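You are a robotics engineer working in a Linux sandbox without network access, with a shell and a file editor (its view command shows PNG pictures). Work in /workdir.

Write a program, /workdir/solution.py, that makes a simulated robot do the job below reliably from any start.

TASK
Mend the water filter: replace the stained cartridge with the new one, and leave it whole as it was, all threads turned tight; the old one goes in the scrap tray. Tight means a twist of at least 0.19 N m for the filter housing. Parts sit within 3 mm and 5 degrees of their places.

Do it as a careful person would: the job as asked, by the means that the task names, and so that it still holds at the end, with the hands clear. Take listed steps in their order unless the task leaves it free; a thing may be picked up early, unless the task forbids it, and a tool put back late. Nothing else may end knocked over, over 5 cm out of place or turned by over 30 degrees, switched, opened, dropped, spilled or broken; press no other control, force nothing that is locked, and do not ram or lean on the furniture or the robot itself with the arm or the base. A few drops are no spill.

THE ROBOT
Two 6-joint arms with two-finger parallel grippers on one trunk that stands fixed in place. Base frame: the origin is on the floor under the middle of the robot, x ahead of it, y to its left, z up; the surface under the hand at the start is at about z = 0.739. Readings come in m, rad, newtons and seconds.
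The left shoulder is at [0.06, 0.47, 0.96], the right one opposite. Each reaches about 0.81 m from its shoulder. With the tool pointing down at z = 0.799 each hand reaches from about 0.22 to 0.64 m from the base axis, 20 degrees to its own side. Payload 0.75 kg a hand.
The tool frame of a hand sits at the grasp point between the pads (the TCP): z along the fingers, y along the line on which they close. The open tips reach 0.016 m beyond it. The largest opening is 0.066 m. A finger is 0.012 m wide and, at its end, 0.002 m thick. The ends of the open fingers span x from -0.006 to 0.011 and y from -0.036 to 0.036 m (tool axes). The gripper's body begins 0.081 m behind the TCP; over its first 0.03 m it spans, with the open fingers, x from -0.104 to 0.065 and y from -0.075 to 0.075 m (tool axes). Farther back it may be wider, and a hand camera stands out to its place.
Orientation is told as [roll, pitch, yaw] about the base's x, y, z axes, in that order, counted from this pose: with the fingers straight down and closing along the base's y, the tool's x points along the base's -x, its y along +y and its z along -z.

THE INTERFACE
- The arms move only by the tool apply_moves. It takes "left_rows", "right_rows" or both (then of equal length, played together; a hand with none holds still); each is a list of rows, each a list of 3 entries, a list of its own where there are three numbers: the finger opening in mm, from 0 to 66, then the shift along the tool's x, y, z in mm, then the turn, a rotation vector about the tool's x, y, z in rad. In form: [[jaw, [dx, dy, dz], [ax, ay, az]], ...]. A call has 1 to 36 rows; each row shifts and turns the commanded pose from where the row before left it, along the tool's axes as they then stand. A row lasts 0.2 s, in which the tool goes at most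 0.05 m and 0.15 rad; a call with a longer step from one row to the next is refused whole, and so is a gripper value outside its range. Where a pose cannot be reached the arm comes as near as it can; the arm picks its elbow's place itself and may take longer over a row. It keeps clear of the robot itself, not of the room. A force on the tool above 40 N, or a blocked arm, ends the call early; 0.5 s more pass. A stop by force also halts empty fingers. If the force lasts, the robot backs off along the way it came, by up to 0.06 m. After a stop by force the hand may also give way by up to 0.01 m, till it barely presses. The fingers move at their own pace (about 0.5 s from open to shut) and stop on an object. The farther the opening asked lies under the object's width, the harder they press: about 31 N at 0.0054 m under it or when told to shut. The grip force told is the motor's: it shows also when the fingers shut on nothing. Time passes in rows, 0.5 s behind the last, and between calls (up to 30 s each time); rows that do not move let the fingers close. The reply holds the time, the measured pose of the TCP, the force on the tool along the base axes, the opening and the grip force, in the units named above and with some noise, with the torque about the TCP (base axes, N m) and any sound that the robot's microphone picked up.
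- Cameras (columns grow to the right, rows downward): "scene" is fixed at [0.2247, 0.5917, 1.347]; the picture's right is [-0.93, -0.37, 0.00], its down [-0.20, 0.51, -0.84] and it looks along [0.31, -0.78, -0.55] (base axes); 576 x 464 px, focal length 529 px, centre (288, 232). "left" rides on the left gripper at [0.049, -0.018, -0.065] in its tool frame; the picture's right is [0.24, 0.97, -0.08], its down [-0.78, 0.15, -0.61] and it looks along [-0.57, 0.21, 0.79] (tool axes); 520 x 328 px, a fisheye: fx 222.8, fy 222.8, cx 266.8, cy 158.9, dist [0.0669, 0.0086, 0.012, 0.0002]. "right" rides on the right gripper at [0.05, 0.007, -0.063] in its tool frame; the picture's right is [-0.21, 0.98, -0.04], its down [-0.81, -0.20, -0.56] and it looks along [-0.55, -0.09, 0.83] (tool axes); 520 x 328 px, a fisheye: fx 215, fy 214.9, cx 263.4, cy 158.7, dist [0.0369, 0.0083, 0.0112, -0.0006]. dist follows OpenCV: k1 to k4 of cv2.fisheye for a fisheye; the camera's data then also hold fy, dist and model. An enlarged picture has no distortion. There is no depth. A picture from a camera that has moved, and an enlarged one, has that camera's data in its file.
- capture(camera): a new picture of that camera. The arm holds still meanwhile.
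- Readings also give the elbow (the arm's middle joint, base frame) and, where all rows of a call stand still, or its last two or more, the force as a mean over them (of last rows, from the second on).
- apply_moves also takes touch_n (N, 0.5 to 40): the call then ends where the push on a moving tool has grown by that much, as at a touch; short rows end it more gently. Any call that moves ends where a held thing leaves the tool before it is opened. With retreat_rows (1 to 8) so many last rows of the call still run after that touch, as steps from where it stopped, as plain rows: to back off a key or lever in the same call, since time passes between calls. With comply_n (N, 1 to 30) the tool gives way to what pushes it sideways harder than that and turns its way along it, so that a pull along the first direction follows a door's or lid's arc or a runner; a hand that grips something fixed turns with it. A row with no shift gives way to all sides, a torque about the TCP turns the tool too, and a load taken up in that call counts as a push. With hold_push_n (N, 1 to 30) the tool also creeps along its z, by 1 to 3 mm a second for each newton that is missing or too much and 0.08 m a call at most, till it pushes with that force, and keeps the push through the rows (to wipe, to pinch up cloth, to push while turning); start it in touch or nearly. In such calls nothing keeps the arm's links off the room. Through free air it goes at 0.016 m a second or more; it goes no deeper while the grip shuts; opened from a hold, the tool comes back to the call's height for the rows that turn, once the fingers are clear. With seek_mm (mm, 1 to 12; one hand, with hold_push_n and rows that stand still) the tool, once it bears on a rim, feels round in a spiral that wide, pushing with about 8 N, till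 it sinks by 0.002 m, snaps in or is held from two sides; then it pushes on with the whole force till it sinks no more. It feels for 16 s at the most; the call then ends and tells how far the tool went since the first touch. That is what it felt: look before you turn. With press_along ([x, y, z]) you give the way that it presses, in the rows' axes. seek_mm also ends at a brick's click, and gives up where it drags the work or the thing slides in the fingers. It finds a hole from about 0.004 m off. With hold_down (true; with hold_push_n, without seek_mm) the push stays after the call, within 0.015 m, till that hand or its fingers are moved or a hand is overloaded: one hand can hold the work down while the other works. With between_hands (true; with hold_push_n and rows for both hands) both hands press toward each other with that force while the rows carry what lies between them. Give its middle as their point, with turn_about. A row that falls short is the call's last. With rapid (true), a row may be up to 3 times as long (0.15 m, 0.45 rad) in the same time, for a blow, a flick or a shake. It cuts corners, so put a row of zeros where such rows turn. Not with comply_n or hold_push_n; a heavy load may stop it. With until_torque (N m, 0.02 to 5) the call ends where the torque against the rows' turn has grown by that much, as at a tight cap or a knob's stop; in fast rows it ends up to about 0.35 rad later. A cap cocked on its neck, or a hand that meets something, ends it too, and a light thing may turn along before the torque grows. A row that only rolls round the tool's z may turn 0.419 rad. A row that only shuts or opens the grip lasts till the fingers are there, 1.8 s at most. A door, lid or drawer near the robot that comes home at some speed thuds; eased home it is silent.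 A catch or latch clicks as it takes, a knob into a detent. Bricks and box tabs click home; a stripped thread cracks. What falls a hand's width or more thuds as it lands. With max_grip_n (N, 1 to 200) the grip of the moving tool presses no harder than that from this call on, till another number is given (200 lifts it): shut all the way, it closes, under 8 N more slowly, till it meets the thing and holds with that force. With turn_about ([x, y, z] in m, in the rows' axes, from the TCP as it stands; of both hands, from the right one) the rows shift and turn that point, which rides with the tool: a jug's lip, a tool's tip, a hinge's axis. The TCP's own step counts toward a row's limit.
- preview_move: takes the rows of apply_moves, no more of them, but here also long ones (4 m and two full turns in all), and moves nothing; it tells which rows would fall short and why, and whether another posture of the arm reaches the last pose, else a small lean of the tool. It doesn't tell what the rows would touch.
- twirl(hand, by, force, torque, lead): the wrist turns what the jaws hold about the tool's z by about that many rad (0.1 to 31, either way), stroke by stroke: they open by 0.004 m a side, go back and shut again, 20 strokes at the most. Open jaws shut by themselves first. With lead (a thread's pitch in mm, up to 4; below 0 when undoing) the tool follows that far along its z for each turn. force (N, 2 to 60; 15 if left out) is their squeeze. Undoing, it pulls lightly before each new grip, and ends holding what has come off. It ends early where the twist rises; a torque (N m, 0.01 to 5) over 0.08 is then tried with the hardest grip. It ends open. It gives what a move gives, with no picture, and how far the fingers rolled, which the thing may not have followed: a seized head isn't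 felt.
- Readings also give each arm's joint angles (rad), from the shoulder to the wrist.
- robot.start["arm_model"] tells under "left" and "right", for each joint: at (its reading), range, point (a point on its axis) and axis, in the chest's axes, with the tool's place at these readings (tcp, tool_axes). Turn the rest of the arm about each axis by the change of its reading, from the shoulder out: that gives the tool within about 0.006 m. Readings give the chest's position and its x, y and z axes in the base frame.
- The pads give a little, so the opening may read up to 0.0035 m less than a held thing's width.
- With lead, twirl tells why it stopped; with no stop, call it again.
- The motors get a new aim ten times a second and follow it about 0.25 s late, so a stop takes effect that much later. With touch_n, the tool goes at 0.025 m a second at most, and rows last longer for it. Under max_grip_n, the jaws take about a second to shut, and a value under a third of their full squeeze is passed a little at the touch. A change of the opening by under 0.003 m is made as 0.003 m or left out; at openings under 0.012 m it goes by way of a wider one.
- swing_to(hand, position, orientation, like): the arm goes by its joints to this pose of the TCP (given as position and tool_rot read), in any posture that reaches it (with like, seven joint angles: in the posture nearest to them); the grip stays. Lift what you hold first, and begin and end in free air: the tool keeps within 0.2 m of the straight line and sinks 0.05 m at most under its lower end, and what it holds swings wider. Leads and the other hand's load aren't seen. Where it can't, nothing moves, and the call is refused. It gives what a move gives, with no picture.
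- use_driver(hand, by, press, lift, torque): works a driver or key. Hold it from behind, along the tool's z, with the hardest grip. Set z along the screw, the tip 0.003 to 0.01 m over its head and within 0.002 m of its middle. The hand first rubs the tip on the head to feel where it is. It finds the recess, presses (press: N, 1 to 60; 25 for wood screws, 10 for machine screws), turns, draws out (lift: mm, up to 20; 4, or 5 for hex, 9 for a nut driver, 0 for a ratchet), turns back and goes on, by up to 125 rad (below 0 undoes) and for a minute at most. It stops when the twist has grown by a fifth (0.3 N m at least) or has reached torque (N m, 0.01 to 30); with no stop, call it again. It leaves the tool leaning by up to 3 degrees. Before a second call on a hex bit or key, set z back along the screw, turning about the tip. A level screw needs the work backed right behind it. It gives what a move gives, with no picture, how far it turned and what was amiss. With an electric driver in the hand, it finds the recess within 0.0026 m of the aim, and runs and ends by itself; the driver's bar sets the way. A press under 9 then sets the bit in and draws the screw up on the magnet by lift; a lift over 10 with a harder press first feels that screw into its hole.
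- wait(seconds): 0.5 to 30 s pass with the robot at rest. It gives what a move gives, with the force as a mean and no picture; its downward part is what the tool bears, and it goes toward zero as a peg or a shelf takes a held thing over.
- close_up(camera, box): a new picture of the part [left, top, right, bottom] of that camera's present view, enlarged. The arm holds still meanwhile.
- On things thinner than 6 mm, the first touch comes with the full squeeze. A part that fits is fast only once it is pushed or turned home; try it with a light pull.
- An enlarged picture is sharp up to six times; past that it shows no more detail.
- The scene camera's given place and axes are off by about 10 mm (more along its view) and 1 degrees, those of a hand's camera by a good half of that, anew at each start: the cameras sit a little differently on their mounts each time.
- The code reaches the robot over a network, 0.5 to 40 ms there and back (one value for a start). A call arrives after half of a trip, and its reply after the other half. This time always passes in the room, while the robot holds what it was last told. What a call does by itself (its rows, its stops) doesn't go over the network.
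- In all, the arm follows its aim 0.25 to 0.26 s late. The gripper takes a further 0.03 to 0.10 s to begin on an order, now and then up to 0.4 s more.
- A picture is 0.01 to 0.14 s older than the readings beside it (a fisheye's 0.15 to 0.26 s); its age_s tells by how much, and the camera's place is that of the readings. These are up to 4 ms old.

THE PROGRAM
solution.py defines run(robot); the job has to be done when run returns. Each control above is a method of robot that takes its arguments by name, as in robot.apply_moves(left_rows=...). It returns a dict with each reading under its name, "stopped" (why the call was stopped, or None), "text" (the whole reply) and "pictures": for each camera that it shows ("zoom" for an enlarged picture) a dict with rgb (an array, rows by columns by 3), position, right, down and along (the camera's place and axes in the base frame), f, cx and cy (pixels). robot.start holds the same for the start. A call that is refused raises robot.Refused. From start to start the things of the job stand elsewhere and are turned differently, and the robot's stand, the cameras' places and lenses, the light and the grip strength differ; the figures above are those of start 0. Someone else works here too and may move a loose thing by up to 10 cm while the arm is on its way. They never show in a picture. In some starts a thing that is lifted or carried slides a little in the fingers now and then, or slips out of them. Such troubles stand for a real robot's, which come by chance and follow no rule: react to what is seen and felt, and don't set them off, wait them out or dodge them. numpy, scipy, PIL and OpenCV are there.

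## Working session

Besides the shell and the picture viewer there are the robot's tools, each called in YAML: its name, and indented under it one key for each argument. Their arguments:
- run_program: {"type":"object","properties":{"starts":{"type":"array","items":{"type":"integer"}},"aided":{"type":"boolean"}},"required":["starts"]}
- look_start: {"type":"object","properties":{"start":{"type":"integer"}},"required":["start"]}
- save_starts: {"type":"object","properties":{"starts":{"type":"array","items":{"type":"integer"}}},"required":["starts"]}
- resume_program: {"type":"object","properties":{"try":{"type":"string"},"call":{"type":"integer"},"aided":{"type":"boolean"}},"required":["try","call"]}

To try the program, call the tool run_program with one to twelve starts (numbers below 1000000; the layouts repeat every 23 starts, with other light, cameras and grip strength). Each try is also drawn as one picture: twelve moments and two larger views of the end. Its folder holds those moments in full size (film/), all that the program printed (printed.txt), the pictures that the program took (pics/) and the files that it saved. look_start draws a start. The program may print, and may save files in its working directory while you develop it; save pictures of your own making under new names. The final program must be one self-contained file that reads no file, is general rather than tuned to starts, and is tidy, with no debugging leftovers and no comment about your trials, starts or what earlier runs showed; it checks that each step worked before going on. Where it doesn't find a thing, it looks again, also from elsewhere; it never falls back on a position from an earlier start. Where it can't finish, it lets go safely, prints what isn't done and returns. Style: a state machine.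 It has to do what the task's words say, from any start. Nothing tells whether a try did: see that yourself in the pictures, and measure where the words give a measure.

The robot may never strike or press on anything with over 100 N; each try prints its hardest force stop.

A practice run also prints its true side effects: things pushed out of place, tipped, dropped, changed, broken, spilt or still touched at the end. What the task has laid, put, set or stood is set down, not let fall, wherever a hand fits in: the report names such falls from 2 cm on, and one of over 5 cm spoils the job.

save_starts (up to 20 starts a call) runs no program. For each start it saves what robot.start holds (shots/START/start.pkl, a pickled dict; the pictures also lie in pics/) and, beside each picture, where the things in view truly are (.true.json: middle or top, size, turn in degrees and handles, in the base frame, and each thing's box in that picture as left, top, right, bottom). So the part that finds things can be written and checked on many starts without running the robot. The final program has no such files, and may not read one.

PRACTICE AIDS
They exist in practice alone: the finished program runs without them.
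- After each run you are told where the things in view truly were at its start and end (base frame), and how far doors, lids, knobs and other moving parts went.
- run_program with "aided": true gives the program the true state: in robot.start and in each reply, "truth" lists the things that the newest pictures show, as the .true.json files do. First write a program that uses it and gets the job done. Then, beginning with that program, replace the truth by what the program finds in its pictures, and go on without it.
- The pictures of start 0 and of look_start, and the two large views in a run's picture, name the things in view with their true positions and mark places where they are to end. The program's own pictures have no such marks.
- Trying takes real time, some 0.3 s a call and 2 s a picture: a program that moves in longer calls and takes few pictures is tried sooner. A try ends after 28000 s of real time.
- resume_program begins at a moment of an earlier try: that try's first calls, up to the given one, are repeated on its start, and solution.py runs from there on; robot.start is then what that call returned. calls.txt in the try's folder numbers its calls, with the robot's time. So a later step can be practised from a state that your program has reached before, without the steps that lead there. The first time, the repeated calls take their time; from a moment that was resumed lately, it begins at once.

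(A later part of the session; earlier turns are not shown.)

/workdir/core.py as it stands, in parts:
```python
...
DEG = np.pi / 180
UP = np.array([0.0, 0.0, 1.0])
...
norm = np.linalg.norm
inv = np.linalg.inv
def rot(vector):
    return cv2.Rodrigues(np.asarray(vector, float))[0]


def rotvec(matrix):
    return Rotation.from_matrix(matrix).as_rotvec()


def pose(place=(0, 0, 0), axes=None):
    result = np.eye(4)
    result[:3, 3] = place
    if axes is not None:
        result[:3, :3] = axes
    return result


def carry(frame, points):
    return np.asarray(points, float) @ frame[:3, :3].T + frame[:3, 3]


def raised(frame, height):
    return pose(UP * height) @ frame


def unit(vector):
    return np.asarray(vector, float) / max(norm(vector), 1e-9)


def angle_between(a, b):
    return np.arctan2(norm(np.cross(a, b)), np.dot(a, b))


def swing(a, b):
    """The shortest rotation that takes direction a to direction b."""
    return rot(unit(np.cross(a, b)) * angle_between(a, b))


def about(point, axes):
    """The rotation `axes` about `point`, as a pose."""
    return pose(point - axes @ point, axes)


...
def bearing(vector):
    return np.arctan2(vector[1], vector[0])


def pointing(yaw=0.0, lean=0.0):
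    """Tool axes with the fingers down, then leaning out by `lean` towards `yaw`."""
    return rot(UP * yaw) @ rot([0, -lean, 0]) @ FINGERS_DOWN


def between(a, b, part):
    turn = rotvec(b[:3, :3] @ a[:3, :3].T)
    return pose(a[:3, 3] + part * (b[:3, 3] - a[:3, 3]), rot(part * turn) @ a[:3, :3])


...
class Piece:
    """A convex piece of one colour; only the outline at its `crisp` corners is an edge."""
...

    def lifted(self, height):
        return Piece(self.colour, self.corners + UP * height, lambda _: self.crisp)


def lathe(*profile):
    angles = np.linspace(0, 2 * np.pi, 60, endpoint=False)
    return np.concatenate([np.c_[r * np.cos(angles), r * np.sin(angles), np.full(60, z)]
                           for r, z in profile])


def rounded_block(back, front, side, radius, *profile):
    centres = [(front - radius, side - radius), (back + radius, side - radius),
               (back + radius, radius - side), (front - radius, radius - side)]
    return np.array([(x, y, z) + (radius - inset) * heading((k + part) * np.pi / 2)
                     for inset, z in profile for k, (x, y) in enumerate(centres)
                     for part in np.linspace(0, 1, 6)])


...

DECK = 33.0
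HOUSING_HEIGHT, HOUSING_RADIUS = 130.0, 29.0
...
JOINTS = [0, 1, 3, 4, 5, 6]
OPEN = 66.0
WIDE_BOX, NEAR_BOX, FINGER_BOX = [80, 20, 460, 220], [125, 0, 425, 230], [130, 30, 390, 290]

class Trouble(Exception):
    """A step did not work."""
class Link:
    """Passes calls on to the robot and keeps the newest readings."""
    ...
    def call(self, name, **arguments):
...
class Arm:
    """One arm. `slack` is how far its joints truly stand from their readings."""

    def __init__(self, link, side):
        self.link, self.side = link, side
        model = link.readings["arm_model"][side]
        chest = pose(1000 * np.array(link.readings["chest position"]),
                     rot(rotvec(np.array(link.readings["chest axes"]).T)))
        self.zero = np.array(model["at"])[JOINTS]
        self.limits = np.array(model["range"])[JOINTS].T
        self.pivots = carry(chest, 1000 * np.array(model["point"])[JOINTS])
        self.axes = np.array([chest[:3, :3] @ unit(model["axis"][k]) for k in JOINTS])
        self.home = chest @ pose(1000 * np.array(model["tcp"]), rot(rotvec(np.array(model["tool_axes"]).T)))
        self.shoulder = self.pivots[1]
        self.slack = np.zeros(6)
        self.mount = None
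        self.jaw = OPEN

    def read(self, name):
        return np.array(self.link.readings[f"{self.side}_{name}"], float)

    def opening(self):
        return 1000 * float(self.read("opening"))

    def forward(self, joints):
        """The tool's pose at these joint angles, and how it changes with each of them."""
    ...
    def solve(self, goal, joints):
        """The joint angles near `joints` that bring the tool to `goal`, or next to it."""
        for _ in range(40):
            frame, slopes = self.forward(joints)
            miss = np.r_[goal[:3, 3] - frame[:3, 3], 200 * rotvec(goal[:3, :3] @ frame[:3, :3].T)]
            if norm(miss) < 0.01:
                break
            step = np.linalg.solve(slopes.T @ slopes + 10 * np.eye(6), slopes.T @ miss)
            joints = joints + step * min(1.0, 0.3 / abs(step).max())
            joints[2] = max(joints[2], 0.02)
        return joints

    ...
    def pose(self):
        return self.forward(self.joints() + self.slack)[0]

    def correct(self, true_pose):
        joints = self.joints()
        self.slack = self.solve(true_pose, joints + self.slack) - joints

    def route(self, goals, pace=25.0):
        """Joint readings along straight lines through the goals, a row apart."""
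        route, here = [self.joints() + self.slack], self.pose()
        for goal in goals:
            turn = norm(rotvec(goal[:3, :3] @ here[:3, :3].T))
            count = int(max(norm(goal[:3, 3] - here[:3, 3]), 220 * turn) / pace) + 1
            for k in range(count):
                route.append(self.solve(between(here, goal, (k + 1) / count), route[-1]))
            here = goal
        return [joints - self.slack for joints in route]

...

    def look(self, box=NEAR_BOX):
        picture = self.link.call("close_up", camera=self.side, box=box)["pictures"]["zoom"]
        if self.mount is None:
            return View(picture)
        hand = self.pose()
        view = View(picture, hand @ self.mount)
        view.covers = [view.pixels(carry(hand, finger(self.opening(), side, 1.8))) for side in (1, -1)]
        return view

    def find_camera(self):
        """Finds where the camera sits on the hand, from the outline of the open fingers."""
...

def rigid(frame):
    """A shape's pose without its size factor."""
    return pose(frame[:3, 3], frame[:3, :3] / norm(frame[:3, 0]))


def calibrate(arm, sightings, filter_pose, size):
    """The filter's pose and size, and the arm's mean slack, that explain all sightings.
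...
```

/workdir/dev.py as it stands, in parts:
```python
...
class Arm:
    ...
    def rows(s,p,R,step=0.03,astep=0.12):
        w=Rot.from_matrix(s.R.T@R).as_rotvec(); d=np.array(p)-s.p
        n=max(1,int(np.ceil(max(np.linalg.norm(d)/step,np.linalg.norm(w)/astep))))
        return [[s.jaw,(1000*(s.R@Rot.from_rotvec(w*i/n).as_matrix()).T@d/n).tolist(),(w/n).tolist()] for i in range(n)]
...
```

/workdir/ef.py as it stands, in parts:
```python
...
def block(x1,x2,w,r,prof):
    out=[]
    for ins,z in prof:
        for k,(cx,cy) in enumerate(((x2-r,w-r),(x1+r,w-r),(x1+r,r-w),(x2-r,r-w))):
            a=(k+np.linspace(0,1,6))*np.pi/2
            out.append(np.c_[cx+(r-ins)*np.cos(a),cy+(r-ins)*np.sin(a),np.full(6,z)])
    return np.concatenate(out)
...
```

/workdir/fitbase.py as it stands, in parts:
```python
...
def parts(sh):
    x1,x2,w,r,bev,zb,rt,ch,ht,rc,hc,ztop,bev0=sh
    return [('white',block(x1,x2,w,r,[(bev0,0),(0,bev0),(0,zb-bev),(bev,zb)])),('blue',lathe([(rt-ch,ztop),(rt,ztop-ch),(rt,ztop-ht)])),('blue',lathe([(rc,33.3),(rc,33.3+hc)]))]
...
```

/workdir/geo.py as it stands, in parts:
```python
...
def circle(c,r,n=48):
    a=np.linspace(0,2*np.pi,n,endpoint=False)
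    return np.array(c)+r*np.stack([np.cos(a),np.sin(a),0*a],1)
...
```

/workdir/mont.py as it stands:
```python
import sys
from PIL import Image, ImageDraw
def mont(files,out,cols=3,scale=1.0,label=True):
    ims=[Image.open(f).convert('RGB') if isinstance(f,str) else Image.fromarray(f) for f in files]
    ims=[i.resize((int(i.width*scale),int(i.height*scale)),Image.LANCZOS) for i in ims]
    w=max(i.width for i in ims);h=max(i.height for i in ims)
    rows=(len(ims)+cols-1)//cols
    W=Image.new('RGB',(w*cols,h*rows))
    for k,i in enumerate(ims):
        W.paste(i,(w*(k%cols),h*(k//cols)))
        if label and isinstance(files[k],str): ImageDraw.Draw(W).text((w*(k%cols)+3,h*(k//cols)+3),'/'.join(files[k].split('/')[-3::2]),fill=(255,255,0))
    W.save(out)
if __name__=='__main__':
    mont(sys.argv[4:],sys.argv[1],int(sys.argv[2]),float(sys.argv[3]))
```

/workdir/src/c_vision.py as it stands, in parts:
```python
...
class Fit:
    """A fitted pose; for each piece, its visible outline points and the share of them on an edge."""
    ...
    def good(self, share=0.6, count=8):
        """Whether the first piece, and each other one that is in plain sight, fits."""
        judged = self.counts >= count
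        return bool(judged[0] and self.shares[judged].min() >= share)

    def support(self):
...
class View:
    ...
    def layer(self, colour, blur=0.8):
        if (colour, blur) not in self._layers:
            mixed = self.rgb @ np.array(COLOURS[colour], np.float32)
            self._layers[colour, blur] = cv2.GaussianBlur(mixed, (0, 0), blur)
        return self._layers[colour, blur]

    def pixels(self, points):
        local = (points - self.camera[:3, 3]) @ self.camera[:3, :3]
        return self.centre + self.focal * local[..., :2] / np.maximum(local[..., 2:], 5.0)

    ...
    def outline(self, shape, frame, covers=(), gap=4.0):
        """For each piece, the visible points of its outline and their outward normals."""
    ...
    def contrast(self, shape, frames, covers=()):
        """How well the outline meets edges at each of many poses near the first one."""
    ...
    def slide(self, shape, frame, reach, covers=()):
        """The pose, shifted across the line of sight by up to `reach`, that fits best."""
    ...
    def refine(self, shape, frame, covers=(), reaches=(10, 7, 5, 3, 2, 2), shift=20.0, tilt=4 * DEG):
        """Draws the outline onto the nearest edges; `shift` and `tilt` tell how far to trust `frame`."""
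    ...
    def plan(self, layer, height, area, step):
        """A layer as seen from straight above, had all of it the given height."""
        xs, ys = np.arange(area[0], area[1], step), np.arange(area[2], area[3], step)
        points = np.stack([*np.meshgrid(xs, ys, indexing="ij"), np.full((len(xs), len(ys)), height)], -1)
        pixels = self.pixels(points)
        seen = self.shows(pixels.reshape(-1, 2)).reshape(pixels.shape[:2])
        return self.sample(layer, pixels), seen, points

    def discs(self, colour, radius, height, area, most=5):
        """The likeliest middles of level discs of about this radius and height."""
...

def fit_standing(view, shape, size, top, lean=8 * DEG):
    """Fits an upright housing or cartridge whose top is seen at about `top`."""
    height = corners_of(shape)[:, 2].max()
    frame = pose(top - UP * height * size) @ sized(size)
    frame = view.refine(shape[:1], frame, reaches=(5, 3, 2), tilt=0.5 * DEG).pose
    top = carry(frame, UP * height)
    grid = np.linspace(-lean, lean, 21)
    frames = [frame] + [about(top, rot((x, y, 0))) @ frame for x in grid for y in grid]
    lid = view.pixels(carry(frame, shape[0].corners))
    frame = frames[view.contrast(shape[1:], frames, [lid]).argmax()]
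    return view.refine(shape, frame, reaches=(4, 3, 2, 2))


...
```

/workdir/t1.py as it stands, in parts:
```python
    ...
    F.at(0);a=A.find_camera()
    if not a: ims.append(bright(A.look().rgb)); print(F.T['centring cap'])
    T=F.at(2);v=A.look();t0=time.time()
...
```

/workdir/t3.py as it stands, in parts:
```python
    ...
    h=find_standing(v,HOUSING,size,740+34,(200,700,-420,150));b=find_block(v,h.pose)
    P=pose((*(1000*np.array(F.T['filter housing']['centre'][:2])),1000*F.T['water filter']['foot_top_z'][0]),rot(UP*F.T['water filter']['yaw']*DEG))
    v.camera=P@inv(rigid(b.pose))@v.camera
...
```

run_program:
  starts: [47]
  aided: true

```text
start 47: the program ran to its end; ended at 48 s after 58 calls; force stops 0; side effects: none; picture: runs/011_start47/film.png
truly, at the start (base frame, m): new cartridge middle [0.459, -0.201, 0.796], turned -101.0 degrees; filter housing middle [0.463, -0.073, 0.842], turned -92.0 degrees; stained cartridge middle [0.463, -0.073, 0.83], turned -92.0 degrees; scrap top [0.447, 0.217, 0.746], turned -90.0 degrees; water filter middle [0.474, -0.012, 0.839], turned -92.0 degrees; scrap tray middle [0.447, 0.217, 0.76], turned -90.0 degrees; sample bag middle [0.568, -0.51, 0.827]
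truly, at the end (base frame, m): new cartridge middle [0.459, -0.201, 0.796], turned -101.0 degrees; filter housing middle [0.463, -0.073, 0.842], turned -92.0 degrees; stained cartridge middle [0.463, -0.073, 0.83], turned -92.0 degrees; scrap top [0.447, 0.217, 0.746], turned -90.0 degrees; water filter middle [0.474, -0.012, 0.839], turned -92.0 degrees; scrap tray middle [0.447, 0.217, 0.76], turned -90.0 degrees; leaflet middle [0.735, -0.042, 0.864], turned -95.0 degrees
9, 1.649, 0.014]
left_elbow: [0.027, 0.488, 1.2637]
right_position: [0.3011, -0.0864, 0.8752]
right_tool_rot: [-0.037, 0.735, 0.976]
right_force: [-3.4, -6.5, -1.0]
right_torque: [0.07, -0.05, 0.02]
right_opening: 0.066
right_grip_force: 0.0
right_joint angles: [1.014, 1.044, 0.0, 0.649, -0.012, 2.185, 0.019]
right_elbow: [0.213, -0.2241, 1.06]
right hand out of reach, approached as far as the arm can: row 11 (row 11: joint 5 at its end (1 is at the shoulder); short by 0.007 m and 0.052 rad)
right joints allow a turn about the tool's z of: [2.967, -2.967]
chest position: [0.0, 0.0, 0.9598]
chest axes: [[1.0, 0.0, 0.0], [0.0, 1.0, 0.0], [0.0, 0.0, 1.0]] [ 1.01  1.04  0.65 -0.01  2.19  0.02]
t: 47.6
left_position: [0.2949, 0.0748, 1.0033]
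left_tool_rot: [-0.032, -0.057, 0.436]
left_force: [-1.2, 6.6, 0.7]
left_torque: [-0.31, -0.05, -0.02]
left_opening: 0.0654
left_grip_force: 0.0
left_joint angles: [1.058, 0.33, 0.0, 1.316, -0.054, 1.463, 1.497]
left_elbow: [0.135, 0.336, 1.2251]
left hand out of reach, approached as far as the arm can: row 12 (row 12: the arm would meet the other arm; short by 0.006 m and 0.017 rad)
right_position: [0.3038, -0.0884, 0.875]
right_tool_rot: [-0.037, 0.737, 0.969]
right_force: [-2.6, -5.3, 0.2]
right_torque: [0.05, -0.05, -0.02]
right_opening: 0.066
right_grip_force: 0.1
right_joint angles: [1.007, 1.044, 0.0, 0.649, -0.012, 2.187, 0.019]
right_elbow: [0.215, -0.2259, 1.0591]
left joints allow a turn about the tool's z of: [0.349, 0.0]
chest position: [0.0, 0.0, 0.9598]
chest axes: [[1.0, 0.0, 0.0], [0.0, 1.0, 0.0], [0.0, 0.0, 1.0]]
t: 48.4
left_position: [0.2958, 0.0745, 1.0032]
left_tool_rot: [-0.031, -0.057, 0.438]
left_force: [-2.4, 7.3, 0.7]
left_torque: [-0.35, -0.1, 0.01]
left_opening: 0.0653
left_grip_force: 0.2
left_joint angles: [1.058, 0.333, 0.0, 1.311, -0.054, 1.464, 1.497]
left_elbow: [0.136, 0.336, 1.224]
left hand out of reach, approached as far as the arm can: row 1 (row 1: the arm would meet the other arm; short by 0.007 m and 0.017 rad)
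right_position: [0.3041, -0.0889, 0.8751]
right_tool_rot: [-0.037, 0.737, 0.967]
right_force: [-2.4, -4.9, -0.3]
right_torque: [0.11, -0.07, 0.0]
right_opening: 0.066
right_grip_force: 0.0
right_joint angles: [1.005, 1.044, 0.0, 0.649, -0.012, 2.187, 0.019]
right_elbow: [0.215, -0.2259, 1.0591]
left joints allow a turn about the tool's z of: [0.349, 0.0]
chest position: [0.0, 0.0, 0.9598]
chest axes: [[1.0, 0.0, 0.0], [0.0, 1.0, 0.0], [0.0, 0.0, 1.0]] [ 11.25 188.54 163.58]
```

```bash
cd /workdir && head -58 runs/011_start47/printed.txt; python mont.py /tmp/a.png 3 1 $(ls runs/011_start47/pics/*.png | tail -3)
```

```text
[[-3.05 -1.82  0.03 -3.05 -1.83 -3.05]
 [ 3.05  1.22  3.11  3.05  2.2   3.05]] [[ 0.   0.   1. ]
 [-0.6  0.8  0. ]
 [-0.6  0.8  0. ]
 [ 0.8  0.6 -0. ]
 [-0.6  0.8  0. ]
 [-0.  -0.  -1. ]]
1 0 [ 0.02  0.47 -0.69 -0.06  0.22 -0.03] [-3.4 -4.  -1.9] [ 0.09 -0.1   0.01]
1 1 [ 0.21  0.41 -0.62 -0.    0.2  -0.08] [-4.3 -3.3 -0.9] [ 0.08 -0.04 -0.01]
1 2 [ 0.23  0.86 -1.02  0.06  0.45 -0.06] [-4.  -4.9 -1.6] [ 0.08 -0.14  0.02]
1 3 [ 0.23  0.86 -1.02  0.06  0.45 -0.06] [-2.1 -2.4 -1.2] [ 0.   -0.01  0.05]
1 4 [ 0.34  0.98 -1.19  0.06  0.61 -0.06] [-2.9 -2.7  0.1] [-0.01 -0.02  0.01]
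1 5 [ 0.41  1.07 -1.17  0.46  0.62  0.11] [-3.4 -3.9 -1.4] [ 0.   -0.07 -0.02]
1 6 [ 0.38  1.2  -1.23  0.58  0.65  0.08] [-3.8 -3.8 -1.8] [ 0.03 -0.07  0.02]
1 7 [ 0.48  1.2  -1.17  0.58  0.54  0.07] [-1.5 -3.1 -0.2] [-0.07  0.01  0.03]
1 8 [ 0.57  1.58 -1.48  0.7   0.93  0.05] [-3.5 -4.4 -1.6] [ 0.05 -0.16  0.01]
1 9 [ 0.68  1.61 -1.52  0.64  0.87  0.27] [-3.7 -2.5 -0.9] [ 0.   -0.03  0.01]
1 10 [ 0.8   1.57 -1.41  0.65  0.81  0.38] [-2.6 -2.7 -0.1] [-0.1   0.01  0.01]
1 11 [ 0.83  1.77 -1.35  0.71  0.78  0.41] [-2.7 -3.  -1.4] [-0.11  0.04  0.  ]
1 12 [ 0.92  1.76 -1.35  0.6   0.78  0.51] [-3.  -2.6 -0.1] [-0.11  0.04  0.01]
1 13 [ 0.93  2.12 -1.62  1.17  0.8   0.51] [-4.7 -3.8 -1.7] [ 0.06 -0.11 -0.02]
1 14 [ 0.91  2.2  -1.58  1.17  0.74  0.48] [-4.9 -3.5 -1.6] [ 0.01 -0.07  0.  ]
1 15 [ 0.96  2.3  -1.62  1.23  0.79  0.42] [-4.  -3.5 -1.2] [ 0.   -0.06  0.01]
1 16 [ 1.16  2.94 -2.53  1.18  1.35  0.63] [-3.2 -4.  -1.6] [ 0.03 -0.11  0.04]
1 17 [ 1.32  2.96 -2.63  1.19  1.42  0.79] [-3.2 -3.1 -0.4] [-0.02 -0.02 -0.01]
1 18 [ 1.44  3.02 -2.73  1.19  1.57  0.92] [-2.5 -1.9 -0.7] [-0.1  -0.01 -0.01]
1 19 [ 1.51  3.29 -2.77  1.26  1.57  0.98] [-4.2 -3.1 -0.6] [-0.03  0.02  0.02]
1 20 [ 1.59  3.29 -2.76  1.26  1.56  1.06] [-3.3 -2.9 -0.6] [-0.1   0.03 -0.02]
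1 21 [ 1.57  3.47 -2.73  1.72  1.4   1.04] [-3.7 -3.6 -1. ] [ 0.1  -0.06 -0.03]
1 22 [ 1.76  3.54 -2.82  1.61  1.42  1.12] [-1.7 -2.1  0. ] [ 0.02  0.01 -0.01]
1 23 [ 1.84  3.64 -2.97  1.62  1.58  1.2 ] [-2.8 -2.6 -1. ] [0.04 0.   0.02]
-1 0 [ 1.84  3.64 -2.97  1.62  1.58  1.2 ] [-3.  -1.5 -0.1] [ 0.07  0.   -0.01]
-1 1 [ 1.83  3.66 -3.    1.62  1.59  1.19] [-2.4 -2.4 -1. ] [0.04 0.01 0.02]
-1 2 [ 1.81  3.66 -3.    1.62  1.59  1.29] [-1.8 -1.7 -1.1] [ 0.07 -0.02  0.  ]
-1 3 [ 1.77  3.67 -3.01  1.68  1.71  1.24] [-2.9 -2.6 -1.4] [ 0.11 -0.07 -0.01]
-1 4 [ 1.73  3.67 -3.02  1.56  1.72  1.21] [ 0.   0.1 -0.3] [-0.04  0.04 -0.02]
-1 5 [ 1.54  3.54 -2.84  1.55  1.55  1.02] [-1.2 -1.9 -1.4] [0.02 0.06 0.01]
-1 6 [ 1.53  3.54 -2.84  1.55  1.55  1.  ] [-0.5 -0.3 -0.6] [0.05 0.02 0.  ]
-1 7 [ 1.39  3.51 -2.77  1.55  1.52  0.86] [-0.7  0.2 -0.5] [ 0.05 -0.06 -0.02]
-1 8 [ 1.39  3.61 -2.82  1.14  1.36  0.86] [3.8 3.9 0.6] [-0.06  0.1   0.  ]
-1 9 [ 1.34  3.61 -2.8   1.14  1.34  0.81] [ 3.1  3.6 -0.3] [0.   0.04 0.01]
-1 10 [ 1.17  3.66 -2.83  1.14  1.39  0.76] [3.5 3.6 0.9] [ 0.06  0.02 -0.02]
-1 11 [ 1.12  3.58 -2.75  1.14  1.43  0.7 ] [ 1.4  1.6 -0.8] [ 0.12 -0.03 -0.04]
-1 12 [ 1.03  3.41 -2.14  1.08  1.12  0.61] [4.6 4.9 1.2] [-0.05  0.1   0.01]
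-1 13 [ 0.88  3.4  -2.16  1.07  1.15  0.47] [4.2 2.9 0.4] [-0.02  0.08  0.  ]
-1 14 [ 0.84  3.22 -1.86  1.01  0.75  0.42] [4.9 3.9 0.3] [-0.07  0.09  0.  ]
-1 15 [ 0.76  3.22 -1.95  1.01  0.84  0.46] [4.7 3.5 0.1] [ 0.01  0.05 -0.03]
-1 16 [ 0.57  3.   -1.78  1.    0.66  0.2 ] [5.1 4.9 0.9] [0.01 0.04 0.04]
-1 17 [ 0.49  3.01 -1.79  1.    0.66  0.12] [2.8 3.1 0.3] [ 0.08 -0.02 -0.03]
-1 18 [ 0.49  2.55 -1.4   0.77  0.45  0.18] [3.1 4.5 0.2] [0.   0.06 0.02]
-1 19 [ 0.4   2.55 -1.34  0.76  0.39  0.1 ] [ 2.3  3.  -0.8] [ 0.05 -0.05 -0.03]
-1 20 [ 0.32  2.52 -1.32  0.76  0.4   0.02] [3.3 3.6 1.1] [ 0.02 -0.02  0.03]
-1 21 [ 0.32  2.33 -1.25  0.19  0.3   0.03] [3.3 3.1 0. ] [ 0.05 -0.02  0.01]
-1 22 [ 0.28  2.27 -1.28  0.18  0.32 -0.01] [ 4.1  3.  -0.1] [ 0.06 -0.04  0.02]
-1 23 [ 0.25  2.11 -1.2   0.18  0.29 -0.04] [3.  2.8 0.4] [ 0.07 -0.03  0.  ]
[ 0.95  0.19  1.37 -0.02  1.38  0.05] [1.08 1.79 0.02 0.   2.87 0.  ]
t: 44.6
left_position: [0.3008, 0.3319, 1.1176]
```

View /tmp/a.png

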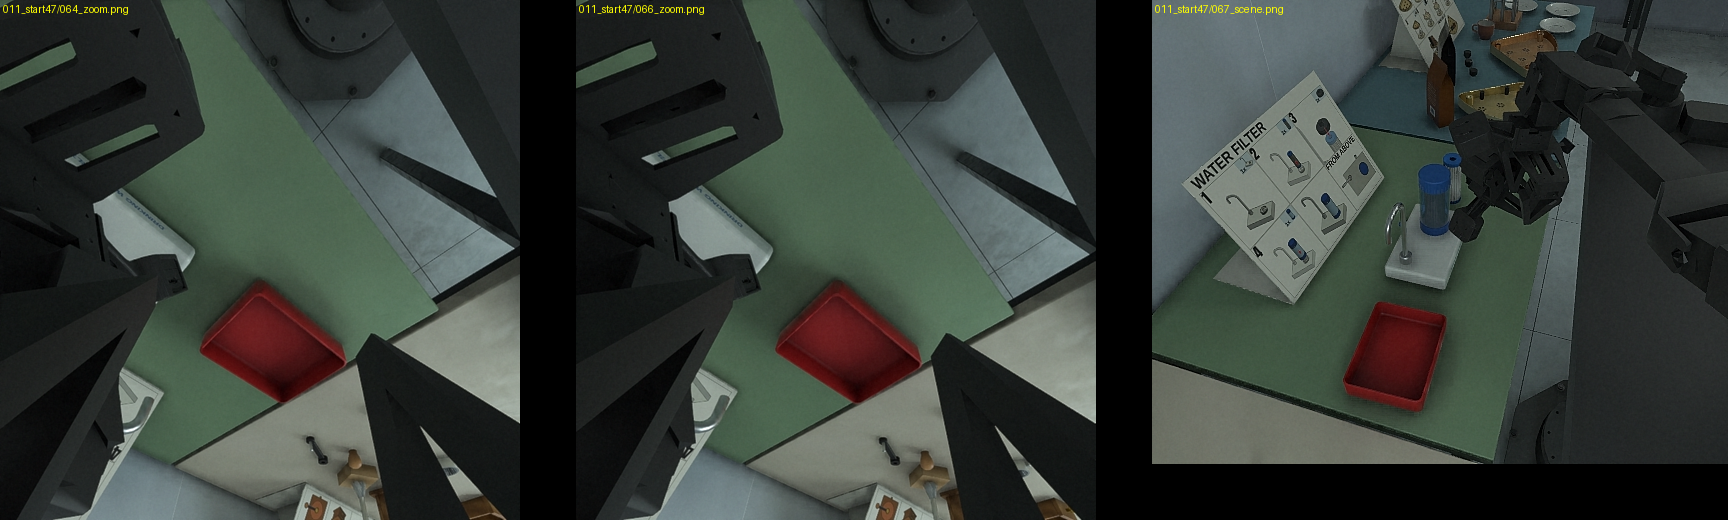

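```bash
cd /workdir && cp -r src src_old && cp core.py core_old.py && python - <<'E'
import re
s=open('src/b_shapes.py').read()
i=s.index('DECK = 33.0')
s=s[:i]+'''def screen(*profile):
    """A piece that only hides what lies behind it."""
    return Piece("dark", lathe(*profile), lambda c: np.zeros(len(c), bool))


def lifted(shape, height):
    return [Piece(piece.colour, piece.corners + UP * height, lambda _: piece.crisp) for piece in shape]


def corners_of(shape):
    return np.concatenate([piece.corners for piece in shape])


def sized(size):
    return np.diag([size, size, size, 1.0])


def rigid(frame):
    """A shape's pose without its size factor."""
    return pose(frame[:3, 3], frame[:3, :3] / norm(frame[:3, 0]))


def tray_shape(length, width):
    return [Piece("red", rounded_block(-length / 2, length / 2, width / 2, 9.0, (8, 0), (0, TRAY_RIM)))]


DECK, NECK_TOP, SPIGOT_TOP, TAP_TOP = 33.0, 46.0, 50.0, 191.0
TRAY_FLOOR, TRAY_RIM = 4.0, 35.0

BLOCK = [Piece("white", rounded_block(-128.8, 55.4, 58.0, 6.0,
                                      (3.7, 0), (0, 3.7), (0, DECK - 3.6), (3.6, DECK)))]
HOUSING_TOP = [Piece("blue", lathe((27.05, 130), (29, 128.1), (29, 118)), lambda c: c[:, 2] > 120)]
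HOUSING_FOOT = [Piece("blue", lathe((29.4, 0), (29.4, 12)), lambda c: c[:, 2] < 1)]
HOUSING_LEDGE = [Piece("blue", lathe((29.9, 12)))]
CARTRIDGE_TOP = [Piece("blue", lathe((19.75, 106.8), (19.75, 98.8)), lambda c: c[:, 2] > 102)]
CARTRIDGE_FOOT = [Piece("blue", lathe((19.75, 0), (19.75, 8)), lambda c: c[:, 2] < 1)]
STAINED_PLEATS = [Piece("red", lathe((19, 8), (19, 98.8)))]
CAP_TOP = [screen((7.5, 11.4), (7.5, 22.5)), Piece("dark", lathe((23.2, 11.4), (23.8, 10.8), (23.8, 0)))]

'''
s=s.replace('''
    def lifted(self, height):
        return Piece(self.colour, self.corners + UP * height, lambda _: self.crisp)
''','')
open('src/b_shapes.py','w').write(s)

s=open('src/c_vision.py').read()
s=s.replace('''        """Whether the first piece, and each other one that is in plain sight, fits."""
        judged = self.counts >= count
        return bool(judged[0] and self.shares[judged].min() >= share)
''','''        """Whether enough is in sight, and each piece that is in plain sight fits."""
        judged = self.counts >= count
        return bool(self.counts[judged].sum() >= 2 * count and self.shares[judged].min() >= share)
''')
i=s.index('def fit_standing')
s=s[:i]+'''def fit_ends(view, top, foot, frame, lean=8 * DEG):
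    """Fits both ends of a housing or cartridge whose top lies about as `frame` says."""
    frame = view.refine(top, frame, reaches=(8, 5, 3, 2), tilt=0.5 * DEG).pose
    middle = carry(frame, corners_of(top).mean(0))
    grid = np.linspace(-lean, lean, 31)
    frames = [frame] + [about(middle, rot(rigid(frame)[:3, :2] @ (x, y))) @ frame for x in grid for y in grid]
    lid = view.pixels(carry(frame, corners_of(top)))
    return view.refine(top + foot, frames[view.contrast(foot, frames, [lid]).argmax()], reaches=(6, 4, 3, 2, 2))


def best_of(fits, share=0.6, count=8):
    return max((fit for fit in fits if fit.good(share, count)), key=Fit.support, default=None)


def find_filter(view, shape, size, floor, area):
    """The best fit of the closed filter in the area, or None."""
    height = corners_of(HOUSING_TOP)[:, 2].max()
    for top in view.discs("blue", 29 * size, floor + (DECK + height) * size, area):
        housing = fit_ends(view, HOUSING_TOP, HOUSING_FOOT, pose(top - UP * height * size) @ sized(size))
        if housing.shares[0] < 0.6:
            continue
        frames = [housing.pose @ pose(-UP * DECK, rot(UP * yaw)) for yaw in np.arange(0, 360, 3) * DEG]
        covers = [view.pixels(carry(housing.pose, corners_of(HOUSING_TOP + HOUSING_FOOT)))]
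        scores = [view.contrast(BLOCK, [frame], covers)[0] for frame in frames]
        blocks = [view.refine(BLOCK, frames[k], covers, shift=8.0) for k in np.argsort(scores)[-4:]]
        fit = best_of([view.refine(shape, block.pose, reaches=(6, 4, 3, 2, 2)) for block in blocks], count=15)
        if fit:
            return fit
    return None


def find_moved(view, shape, frame, covers=()):
    """The best fit of something that was shoved over the table from `frame`, or None."""
    frames = [view.slide(shape, frame @ pose(axes=rot(UP * yaw)), 120.0, covers)
              for yaw in np.arange(-42, 43, 7) * DEG]
    return best_of([view.refine(shape, frame, covers) for frame in frames], count=20)


def free_table(view, base, size, area, step=3.0):
    """Points of the area, and for each how far the bare table reaches around it."""
    layers = [view.plan(cv2.GaussianBlur(view.rgb[..., k], (0, 0), 1.0), base[2, 3], area, step) for k in range(3)]
    _, seen, points = layers[0]
    shade = cv2.GaussianBlur(np.log(np.dstack([layer[0] for layer in layers]) + 8), (0, 0), 0.8)
    tint = shade - shade.mean(2, keepdims=True)
    local = carry(inv(base), points) / size
    gap = np.maximum(abs(local[..., 0] + 37) - 92, abs(local[..., 1]) - 58)
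    beside = seen & (gap > 10) & (gap < 50)
    steep = norm(np.gradient(shade, axis=(0, 1)), axis=0).max(2) > 0.03
    bare = seen & (gap > 0) & ~steep & (norm(tint - np.median(tint[beside], 0), axis=2) < 0.12)
    bare = cv2.medianBlur(bare.astype(np.uint8), 3)
    labels = cv2.connectedComponents(bare, connectivity=4)[1]
    table = labels == np.bincount(labels[beside], minlength=2)[1:].argmax() + 1
    room = cv2.distanceTransform(np.pad(table, 1).astype(np.uint8), cv2.DIST_L2, 5)[1:-1, 1:-1]
    return points, room * step


def find_tray(view, floor, area, step=2.0):
    """The red tray's pose, length and width, and whether all of it is in sight; or None."""
    redness = view.layer("red") / (15 - 3 * view.layer("dark"))
    level, seen, points = view.plan(redness, floor + TRAY_RIM, area, step)
    red = cv2.morphologyEx((seen & (level > 0.17)).astype(np.uint8), cv2.MORPH_CLOSE, np.ones((11, 11)))
    count, labels, stats, _ = cv2.connectedComponentsWithStats(red)
    if count < 2 or stats[1:, cv2.CC_STAT_AREA].max() * step ** 2 < 4000:
        return None
    tray = labels == stats[1:, cv2.CC_STAT_AREA].argmax() + 1
    (x, y), sides, angle = cv2.minAreaRect(points[tray][:, :2].astype(np.float32))
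    whole = seen[cv2.dilate(tray.astype(np.uint8), np.ones((5, 5))) > 0].all()
    yaw = (angle + 90 * (sides[1] > sides[0])) * DEG
    return pose((x, y, floor), rot(UP * yaw)), max(sides), min(sides), whole

'''
open('src/c_vision.py','w').write(s)

s=open('src/e_calib.py').read()
s=s.replace('''def rigid(frame):
    """A shape's pose without its size factor."""
    return pose(frame[:3, 3], frame[:3, :3] / norm(frame[:3, 0]))


''','')
open('src/e_calib.py','w').write(s)

s=open('src/d_arm.py').read()
s=s.replace('''OPEN = 66.0
''','''OPEN, TIP, WRIST, REACH = 66.0, 16.0, 200.0, 595.0
DEAD_BAND = np.array([0.28, 1.5, 0.85, 0.33, 0.5, 0.2]) * DEG
''')
s=s.replace('''        self.slack = np.zeros(6)
''','''        self.slack = np.zeros(6)
        self.lead = np.zeros(6)
''')
s=s.replace('''    """One arm. `slack` is how far its joints truly stand from their readings."""''','''    """One arm.

    `slack` is how far its joints truly stand from their readings; `lead` is how far
    their aims run ahead to take up friction.
    """''')
s=s.replace('''            step = np.linalg.solve(slopes.T @ slopes + 10 * np.eye(6), slopes.T @ miss)
            joints = joints + step * min(1.0, 0.3 / abs(step).max())
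            joints[2] = max(joints[2], 0.02)
''','''            step = np.linalg.solve(slopes.T @ slopes + (10 + 300 * norm(miss)) * np.eye(6), slopes.T @ miss)
            joints = joints + step
            joints[2] = abs(joints[2])
''')
i=s.index('    def route(');j=s.index('    def look(')
s=s[:i]+'''    def upright(self, place, roll=0.0):
        """The tool at `place`, pointing down, with the wrist rolled by `roll`."""
        return pose(place, pointing(bearing(place - self.shoulder) - roll))

    def stretch(self, goal):
        return norm(carry(goal, -UP * WRIST) - self.shoulder)

    def leaning(self, goal, pivot=None):
        """The goal, leaned out about `pivot` as far as it takes to come within reach."""
        pivot = goal[:3, 3] if pivot is None else pivot
        axis = unit(np.cross(pivot - self.shoulder, UP))
        leaned = (about(pivot, rot(axis * angle)) @ goal for angle in np.arange(0, 70, 0.25) * DEG)
        return next((frame for frame in leaned if self.stretch(frame) < REACH), goal)

    def facing(self, target, distance, lean=0.0):
        """A pose from which the camera sees `target` clear of the fingers."""
        axes = pointing(bearing(target - self.shoulder), lean)
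        return self.leaning(pose(target - axes @ (35 - 0.15 * distance, 0, distance), axes), target)

    def route(self, goals, pace=25.0):
        """Joint readings along straight lines through the goals, a row apart."""
        route, here = [self.joints()], self.pose()
        for goal in goals:
            turn = norm(rotvec(goal[:3, :3] @ here[:3, :3].T))
            count = int(max(norm(goal[:3, 3] - here[:3, 3]), 250 * turn) / pace) + 1
            for k in range(count):
                route.append(self.solve(between(here, goal, (k + 1) / count), route[-1] + self.slack) - self.slack)
            here = goal
            short = norm(self.forward(route[-1] + self.slack)[0][:3, 3] - goal[:3, 3])
            if short > 3 or abs(np.clip(route[-1], *self.limits) - route[-1]).max() > 0.05:
                raise Trouble(f"the {self.side} arm cannot reach {goal[:3, 3].round()}")
        return route

    def follow(self, route, **options):
        frames = [self.forward(route[0] + self.lead)[0]]
        for before, joints in zip(route, route[1:]):
            self.lead = np.clip(self.lead + 3 * (joints - before), -0.35 * DEAD_BAND, 0.35 * DEAD_BAND)
            frames.append(self.forward(joints + self.lead)[0])
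        steps = [inv(a) @ b for a, b in zip(frames, frames[1:])]
        return self.play([[self.jaw, step[:3, 3].tolist(), rotvec(step[:3, :3]).tolist()] for step in steps],
                         **options)

    def play(self, rows, **options):
        """Runs the rows. Tells whether a stop that was asked for ended them; any other is a trouble."""
        for first in range(0, len(rows), 36):
            reply = self.link.call("apply_moves", **{f"{self.side}_rows": rows[first:first + 36]}, **options)
            if reply["stopped"]:
                if "until_torque" in options or "touch_n" in options:
                    return True
                raise Trouble(f"the {self.side} arm was stopped: {reply['stopped']}")
        return False

    def move(self, *goals, pace=25.0, **options):
        return self.follow(self.route(goals, pace), **options)

    def settle(self, goal):
        """Comes down to the goal with each joint running one way, so that its friction repeats."""
        route = self.route([raised(goal, 20)], 12.0)
        end = self.solve(goal, route[-1] + self.slack) - self.slack
        way = np.where([0, 1, 1, 0, 1, 0], np.sign(end - route[-1]), 1)
        back = route[-1] - way * np.array([0.7, 1.2, 0.6, 1.2, 1.0, 1.2]) * DEG
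        route = [joints + (back - route[-1]) * k / (len(route) - 1) for k, joints in enumerate(route)]
        self.follow(route + [back + (end - back) * part for part in (0, 0.3, 0.55, 0.7, 0.8, 0.87, 0.93, 0.97, 1, 1)])

    def press(self, goals, force=5.0):
        """Steps down through the goals until something bears the hand. Tells whether something does."""
        aim, pushes = self.joints(), [self.read("force")[2]]
        for goal in goals:
            before, aim = aim, self.solve(goal, aim + self.slack) - self.slack
            self.follow([before, (before + aim) / 2, aim])
            dbg(f'{self.pose()[2,3]-goal[2,3]:.1f}/{self.read("force")[2]}', end=' ') #D
            if self.read("force")[2] > np.median(pushes) + force:
                return True
            pushes.append(self.read("force")[2])
        return False

    def roll(self, angle, pace=0.4, sink=0.0, **options):
        count = int(abs(angle) / pace) + 1
        return self.play([[self.jaw, [0, 0, sink / count], [0, 0, angle / count]]] * count, **options)

    def roll_to(self, reading, **options):
        return self.roll(reading - self.joints()[5], **options)

    def stay(self, count=1, **options):
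        return self.play([[self.jaw, [0, 0, 0], [0, 0, 0]]] * count, **options)

    def set_jaw(self, opening, **options):
        self.jaw = float(np.clip(opening, 0, OPEN))
        return self.stay(2, **options)

'''+s[j:]
open('src/d_arm.py','w').write(s)
E
cat > src/f_cell.py <<'E'

# --------------------------------------------------------------- the bench

TABLE_AREA = (150, 720, -520, 380)
ON_FILTER, ON_TABLE, IN_HAND, IN_TRAY = "on the filter", "on the table", "in the hand", "in the tray"


class Part:
    """A round part. Its heights are counted from its foot, `seat` and `entry` from the table."""

    def __init__(self, name, top, foot, grip, seat, entry, squeeze, place=ON_FILTER):
        self.name, self.top, self.foot = name, top, foot
        self.grip, self.seat, self.entry, self.squeeze = grip, seat, entry, squeeze
        self.radius, _, self.height = top[-1].corners.max(0)
        self.body = lathe((self.radius, 0), (self.radius, self.height))
        self.place = place
        self.pose = None
        self.in_hand = None


class Bench:
    """What is known of the things on the bench, and the looks that keep it up to date."""

    def __init__(self, robot):
        self.link = Link(robot)
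        self.right, self.left = Arm(self.link, "right"), Arm(self.link, "left")
        self.old = Part("stained cartridge", CARTRIDGE_TOP, CARTRIDGE_FOOT, 97, DECK, SPIGOT_TOP, 22)
        self.new = Part("new cartridge", CARTRIDGE_TOP, CARTRIDGE_FOOT, 97, DECK, SPIGOT_TOP, 22, ON_TABLE)
        self.cap = Part("centring cap", CAP_TOP, [], 19, 131.8, 139.8, 18)
        self.housing = Part("housing", HOUSING_TOP, HOUSING_LEDGE, 120, DECK + 0.3, 145.0, 28)
        self.parts = [self.old, self.new, self.cap, self.housing]
        self.holds = {self.right: None, self.left: None}
        self.size, self.floor = 1.03, 739.0
        self.base = self.tray = self.tray_shape = None

    def scaled(self, frame):
        return frame @ sized(self.size)

    def level(self, height):
        """The filter's own frame, this high up its axis."""
        return self.base @ pose(UP * height * self.size)

    def offset(self, part):
        """Where the part's foot lies from its seat, in the filter's axes."""
        return carry(inv(self.level(part.seat)), part.pose[:3, 3])

    def filter_shape(self):
        fitted = [part for part in self.parts if part.place == ON_FILTER]
        if not fitted:
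            return [screen((26, DECK), (26, NECK_TOP))] + BLOCK
        return lifted(fitted[-1].top, fitted[-1].seat) + [screen((29, DECK))] + BLOCK

    def posts(self):
        """Foot, radius and height of the tall things."""
        posts = [(carry(self.scaled(self.base), (x, 0, 0)), 10, TAP_TOP) for x in (-105, -140, -175)]
        posts.append((self.base[:3, 3], 30, corners_of(self.filter_shape())[:, 2].max() + 6))
        posts += [(part.pose[:3, 3], part.radius, part.height)
                  for part in self.parts if part.place == ON_TABLE and part.pose is not None]
        return [(foot[:2], radius * self.size, height * self.size) for foot, radius, height in posts]

    def look(self, arm, box=NEAR_BOX):
        """A picture; what the right hand holds is measured in it."""
        view, part = arm.look(box), self.holds[arm]
        if part:
            self.check_grip(arm)
            if arm is self.right:
                self.see_held(view, part)
            part.pose = arm.pose() @ part.in_hand
            view.covers.append(view.pixels(carry(self.scaled(part.pose), part.body)))
        return view

    def check_grip(self, arm):
        part = self.holds[arm]
        if abs(arm.opening() - 2 * part.radius * self.size) > 5:
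            raise Trouble(f"the {part.name} is not in the {arm.side} hand")

    def see_held(self, view, part):
        frame = self.scaled(self.right.pose() @ part.in_hand)
        fit = view.refine(part.top + part.foot, frame, reaches=(6, 4, 3, 2, 2))
        if not fit.good():
            dbg('held first', fit.shares, fit.counts) #D
            tops = [view.refine(part.top, view.slide(part.top, frame @ pose(-UP * slid), 8.0), tilt=8 * DEG)
                    for slid in (0, 6, 12)]
            fit = max(tops, key=Fit.support)
            if part.foot:
                fit = best_of([fit_ends(view, part.top, part.foot, fit.pose, 5 * DEG)], 0.5) or fit
        dbg_fit(view, 'held ' + part.name, part.top + part.foot, fit) #D
        if not fit.good(0.5):
            raise Trouble(f"the {part.name} is not seen in the hand")
        part.in_hand = inv(self.right.pose()) @ rigid(fit.pose)

    def see_filter(self, view, shape=None):
        """Finds the filter near where it was. Tells whether it is there."""
        shape, frame = shape or self.filter_shape(), self.scaled(self.base)
        fit = best_of([view.refine(shape, start) for start in (frame, view.slide(shape, frame, 25.0))], count=15)
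        dbg_fit(view, 'filter', shape, fit) #D
        if fit:
            self.base = rigid(fit.pose)
        return fit is not None

    def see_top(self, view, part, frame, reach=15.0):
        """Finds the part's top near where `frame` puts it. Tells whether it is there."""
        start = view.slide(part.top, self.scaled(frame), reach)
        fit = view.refine(part.top, start, reaches=(6, 4, 3, 2, 2), tilt=0.2 * DEG)
        distance = norm(carry(fit.pose, UP * part.height) - view.camera[:3, 3])
        found = fit.good(0.75) and abs(fit.pose[2, 3] - frame[2, 3]) < 8 + 0.08 * distance
        dbg_fit(view, 'top ' + part.name + str(found), part.top, fit) #D
        if found:
            part.pose = rigid(fit.pose)
        return found

    def see_standing(self, view, part):
        """Finds the part upright on the table, where it was or anywhere else in the picture."""
        if part.pose is not None and self.see_top(view, part, pose((*part.pose[:2, 3], self.floor))):
            return True
        height = part.height * self.size
        for top in view.discs(part.top[-1].colour, part.radius * self.size, self.floor + height, TABLE_AREA):
            eye = view.camera[:3, 3]
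            top = eye + (top - eye) * (self.floor + height - eye[2]) / (top[2] - eye[2])
            if norm(top[:2] - self.base[:2, 3]) > 60 and self.see_top(view, part, pose(top - UP * height), 5.0):
                return True
        return False

    def see_fitted(self, view, part):
        """Finds the filter and, on its own, the part that is uppermost on it."""
        tower = screen((30, DECK), (part.radius + 2, part.seat + part.height + 8))
        return self.see_filter(view, [tower] + BLOCK) and self.see_top(view, part, self.level(part.seat + 2))

    def viewpoints(self, arm, around):
        """Yields wide pictures from more and more places over and around a point."""
        for dx, dy in ((0, 0), (-70, 0), (0, -130), (0, 130), (90, -70), (90, 70), (-90, -150), (-90, 150)):
            target = np.array([np.clip(around[0] + dx, 280, 560), around[1] + dy, self.floor])
            goal = arm.facing(target, 300.0)
            if goal[2, 3] > self.floor + 250:
                self.travel(arm, goal)
                yield self.look(arm, WIDE_BOX)

    def search_standing(self, part):
        around = (self.base if part.pose is None else part.pose)[:3, 3]
        if not any(self.see_standing(view, part) for view in self.viewpoints(self.right, around)):
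            raise Trouble(f"the {part.name} is not found")

    def search_filter(self):
        for view in self.viewpoints(self.right, self.base[:3, 3]):
            fit = find_moved(view, BLOCK, self.scaled(self.base))
            if fit:
                self.base = rigid(fit.pose)
                return
        raise Trouble("the filter is not found")

    def travel(self, arm, goal):
        """Takes the hand to the goal over whatever stands in the way."""
        here, part = arm.pose(), self.holds[arm]
        load = np.r_[[UP * TIP], carry(self.scaled(part.in_hand), part.body) if part else np.zeros((0, 3))]
        hang = max(-(load @ frame[2, :3]).min() for frame in (here, goal))
        path = np.linspace(here[:2, 3], goal[:2, 3], 20)
        height = 60 + hang
        for foot, radius, top in self.posts():
            gap = norm(path - foot, axis=1).min() - radius
            height = max(height, top + 25 + hang if gap < 70 else top - 20 if gap < 135 else 0)
        lifts = [(frame, self.floor + height - frame[2, 3]) for frame in (here, goal)]
        over = [arm.leaning(raised(frame, lift)) for frame, lift in lifts if lift > 0]
        arm.move(*(over if norm(path[-1] - path[0]) > 25 else []), goal)

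E
cat > src/g_hands.py <<'E'

# ---------------------------------------------------------------- handling

ROLL_END = 2.85
TIGHT_TWIST = 0.38
REST = {"left": pose((320, 260, 1070), pointing(-0.5, 0.2)), "right": pose((320, -250, 1070), pointing(0.5, 0.1))}


class Handling(Bench):
    """Taking, setting down, fitting and turning the parts."""

    def grip_pose(self, part, roll):
        """Where the right hand holds an upright part from above."""
        hand = self.right.upright(carry(self.scaled(part.pose), UP * part.grip), roll)
        axes = swing(UP, part.pose[:3, 2]) @ hand[:3, :3]
        return pose(hand[:3, 3] - axes[:, 0], axes)

    def holding_pose(self, part, frame):
        """Where the right hand is when the part that it holds stands at `frame`."""
        hand = self.right.upright(frame[:3, 3])
        held = hand @ part.in_hand
        return pose(frame[:3, 3], swing(held[:3, 2], frame[:3, 2])) @ pose(-held[:3, 3]) @ hand

    def sight(self, part):
        view = self.look(self.right)
        return self.see_fitted(view, part) if part.place == ON_FILTER else self.see_standing(view, part)

    def grasp(self, part, roll=0.0):
        """Centres the right hand over an upright part by eye, comes down and shuts on it."""
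        arm = self.right
        clear = TIP + (part.height - part.grip) * self.size + 8
        if part.place == ON_FILTER:
            part.pose = self.level(part.seat + 4)
        for attempt in range(10):
            goal = self.grip_pose(part, roll + arm.slack[5])
            miss = inv(raised(goal, clear)) @ arm.pose()
            dbg('  grasp miss', miss[:3, 3], rotvec(miss[:3, :3]) / DEG) #D
            if attempt == 0 or norm(miss[:2, 3]) > 25:
                self.travel(arm, arm.leaning(raised(self.grip_pose(part, arm.joints()[5] + arm.slack[5]), clear + 20)))
                if abs(arm.joints()[5] - roll) > 0.2:
                    arm.roll_to(roll)
            elif (norm(miss[:3, 3] * (0.7, 1, 0.2)) < 0.6 + 0.15 * attempt
                  and norm(miss[:2, 2]) < (0.6 + 0.15 * attempt) * DEG):
                break
            else:
                arm.settle(raised(goal, clear))
            if not self.sight(part):
                arm.roll_to(0.0)
                if part.place == ON_FILTER:
                    self.search_filter()
                    part.pose = self.level(part.seat + 4)
                else:
                    self.search_standing(part)
        else:
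            raise Trouble(f"the hand could not be centred over the {part.name}")
        arm.move(goal, pace=4.0)
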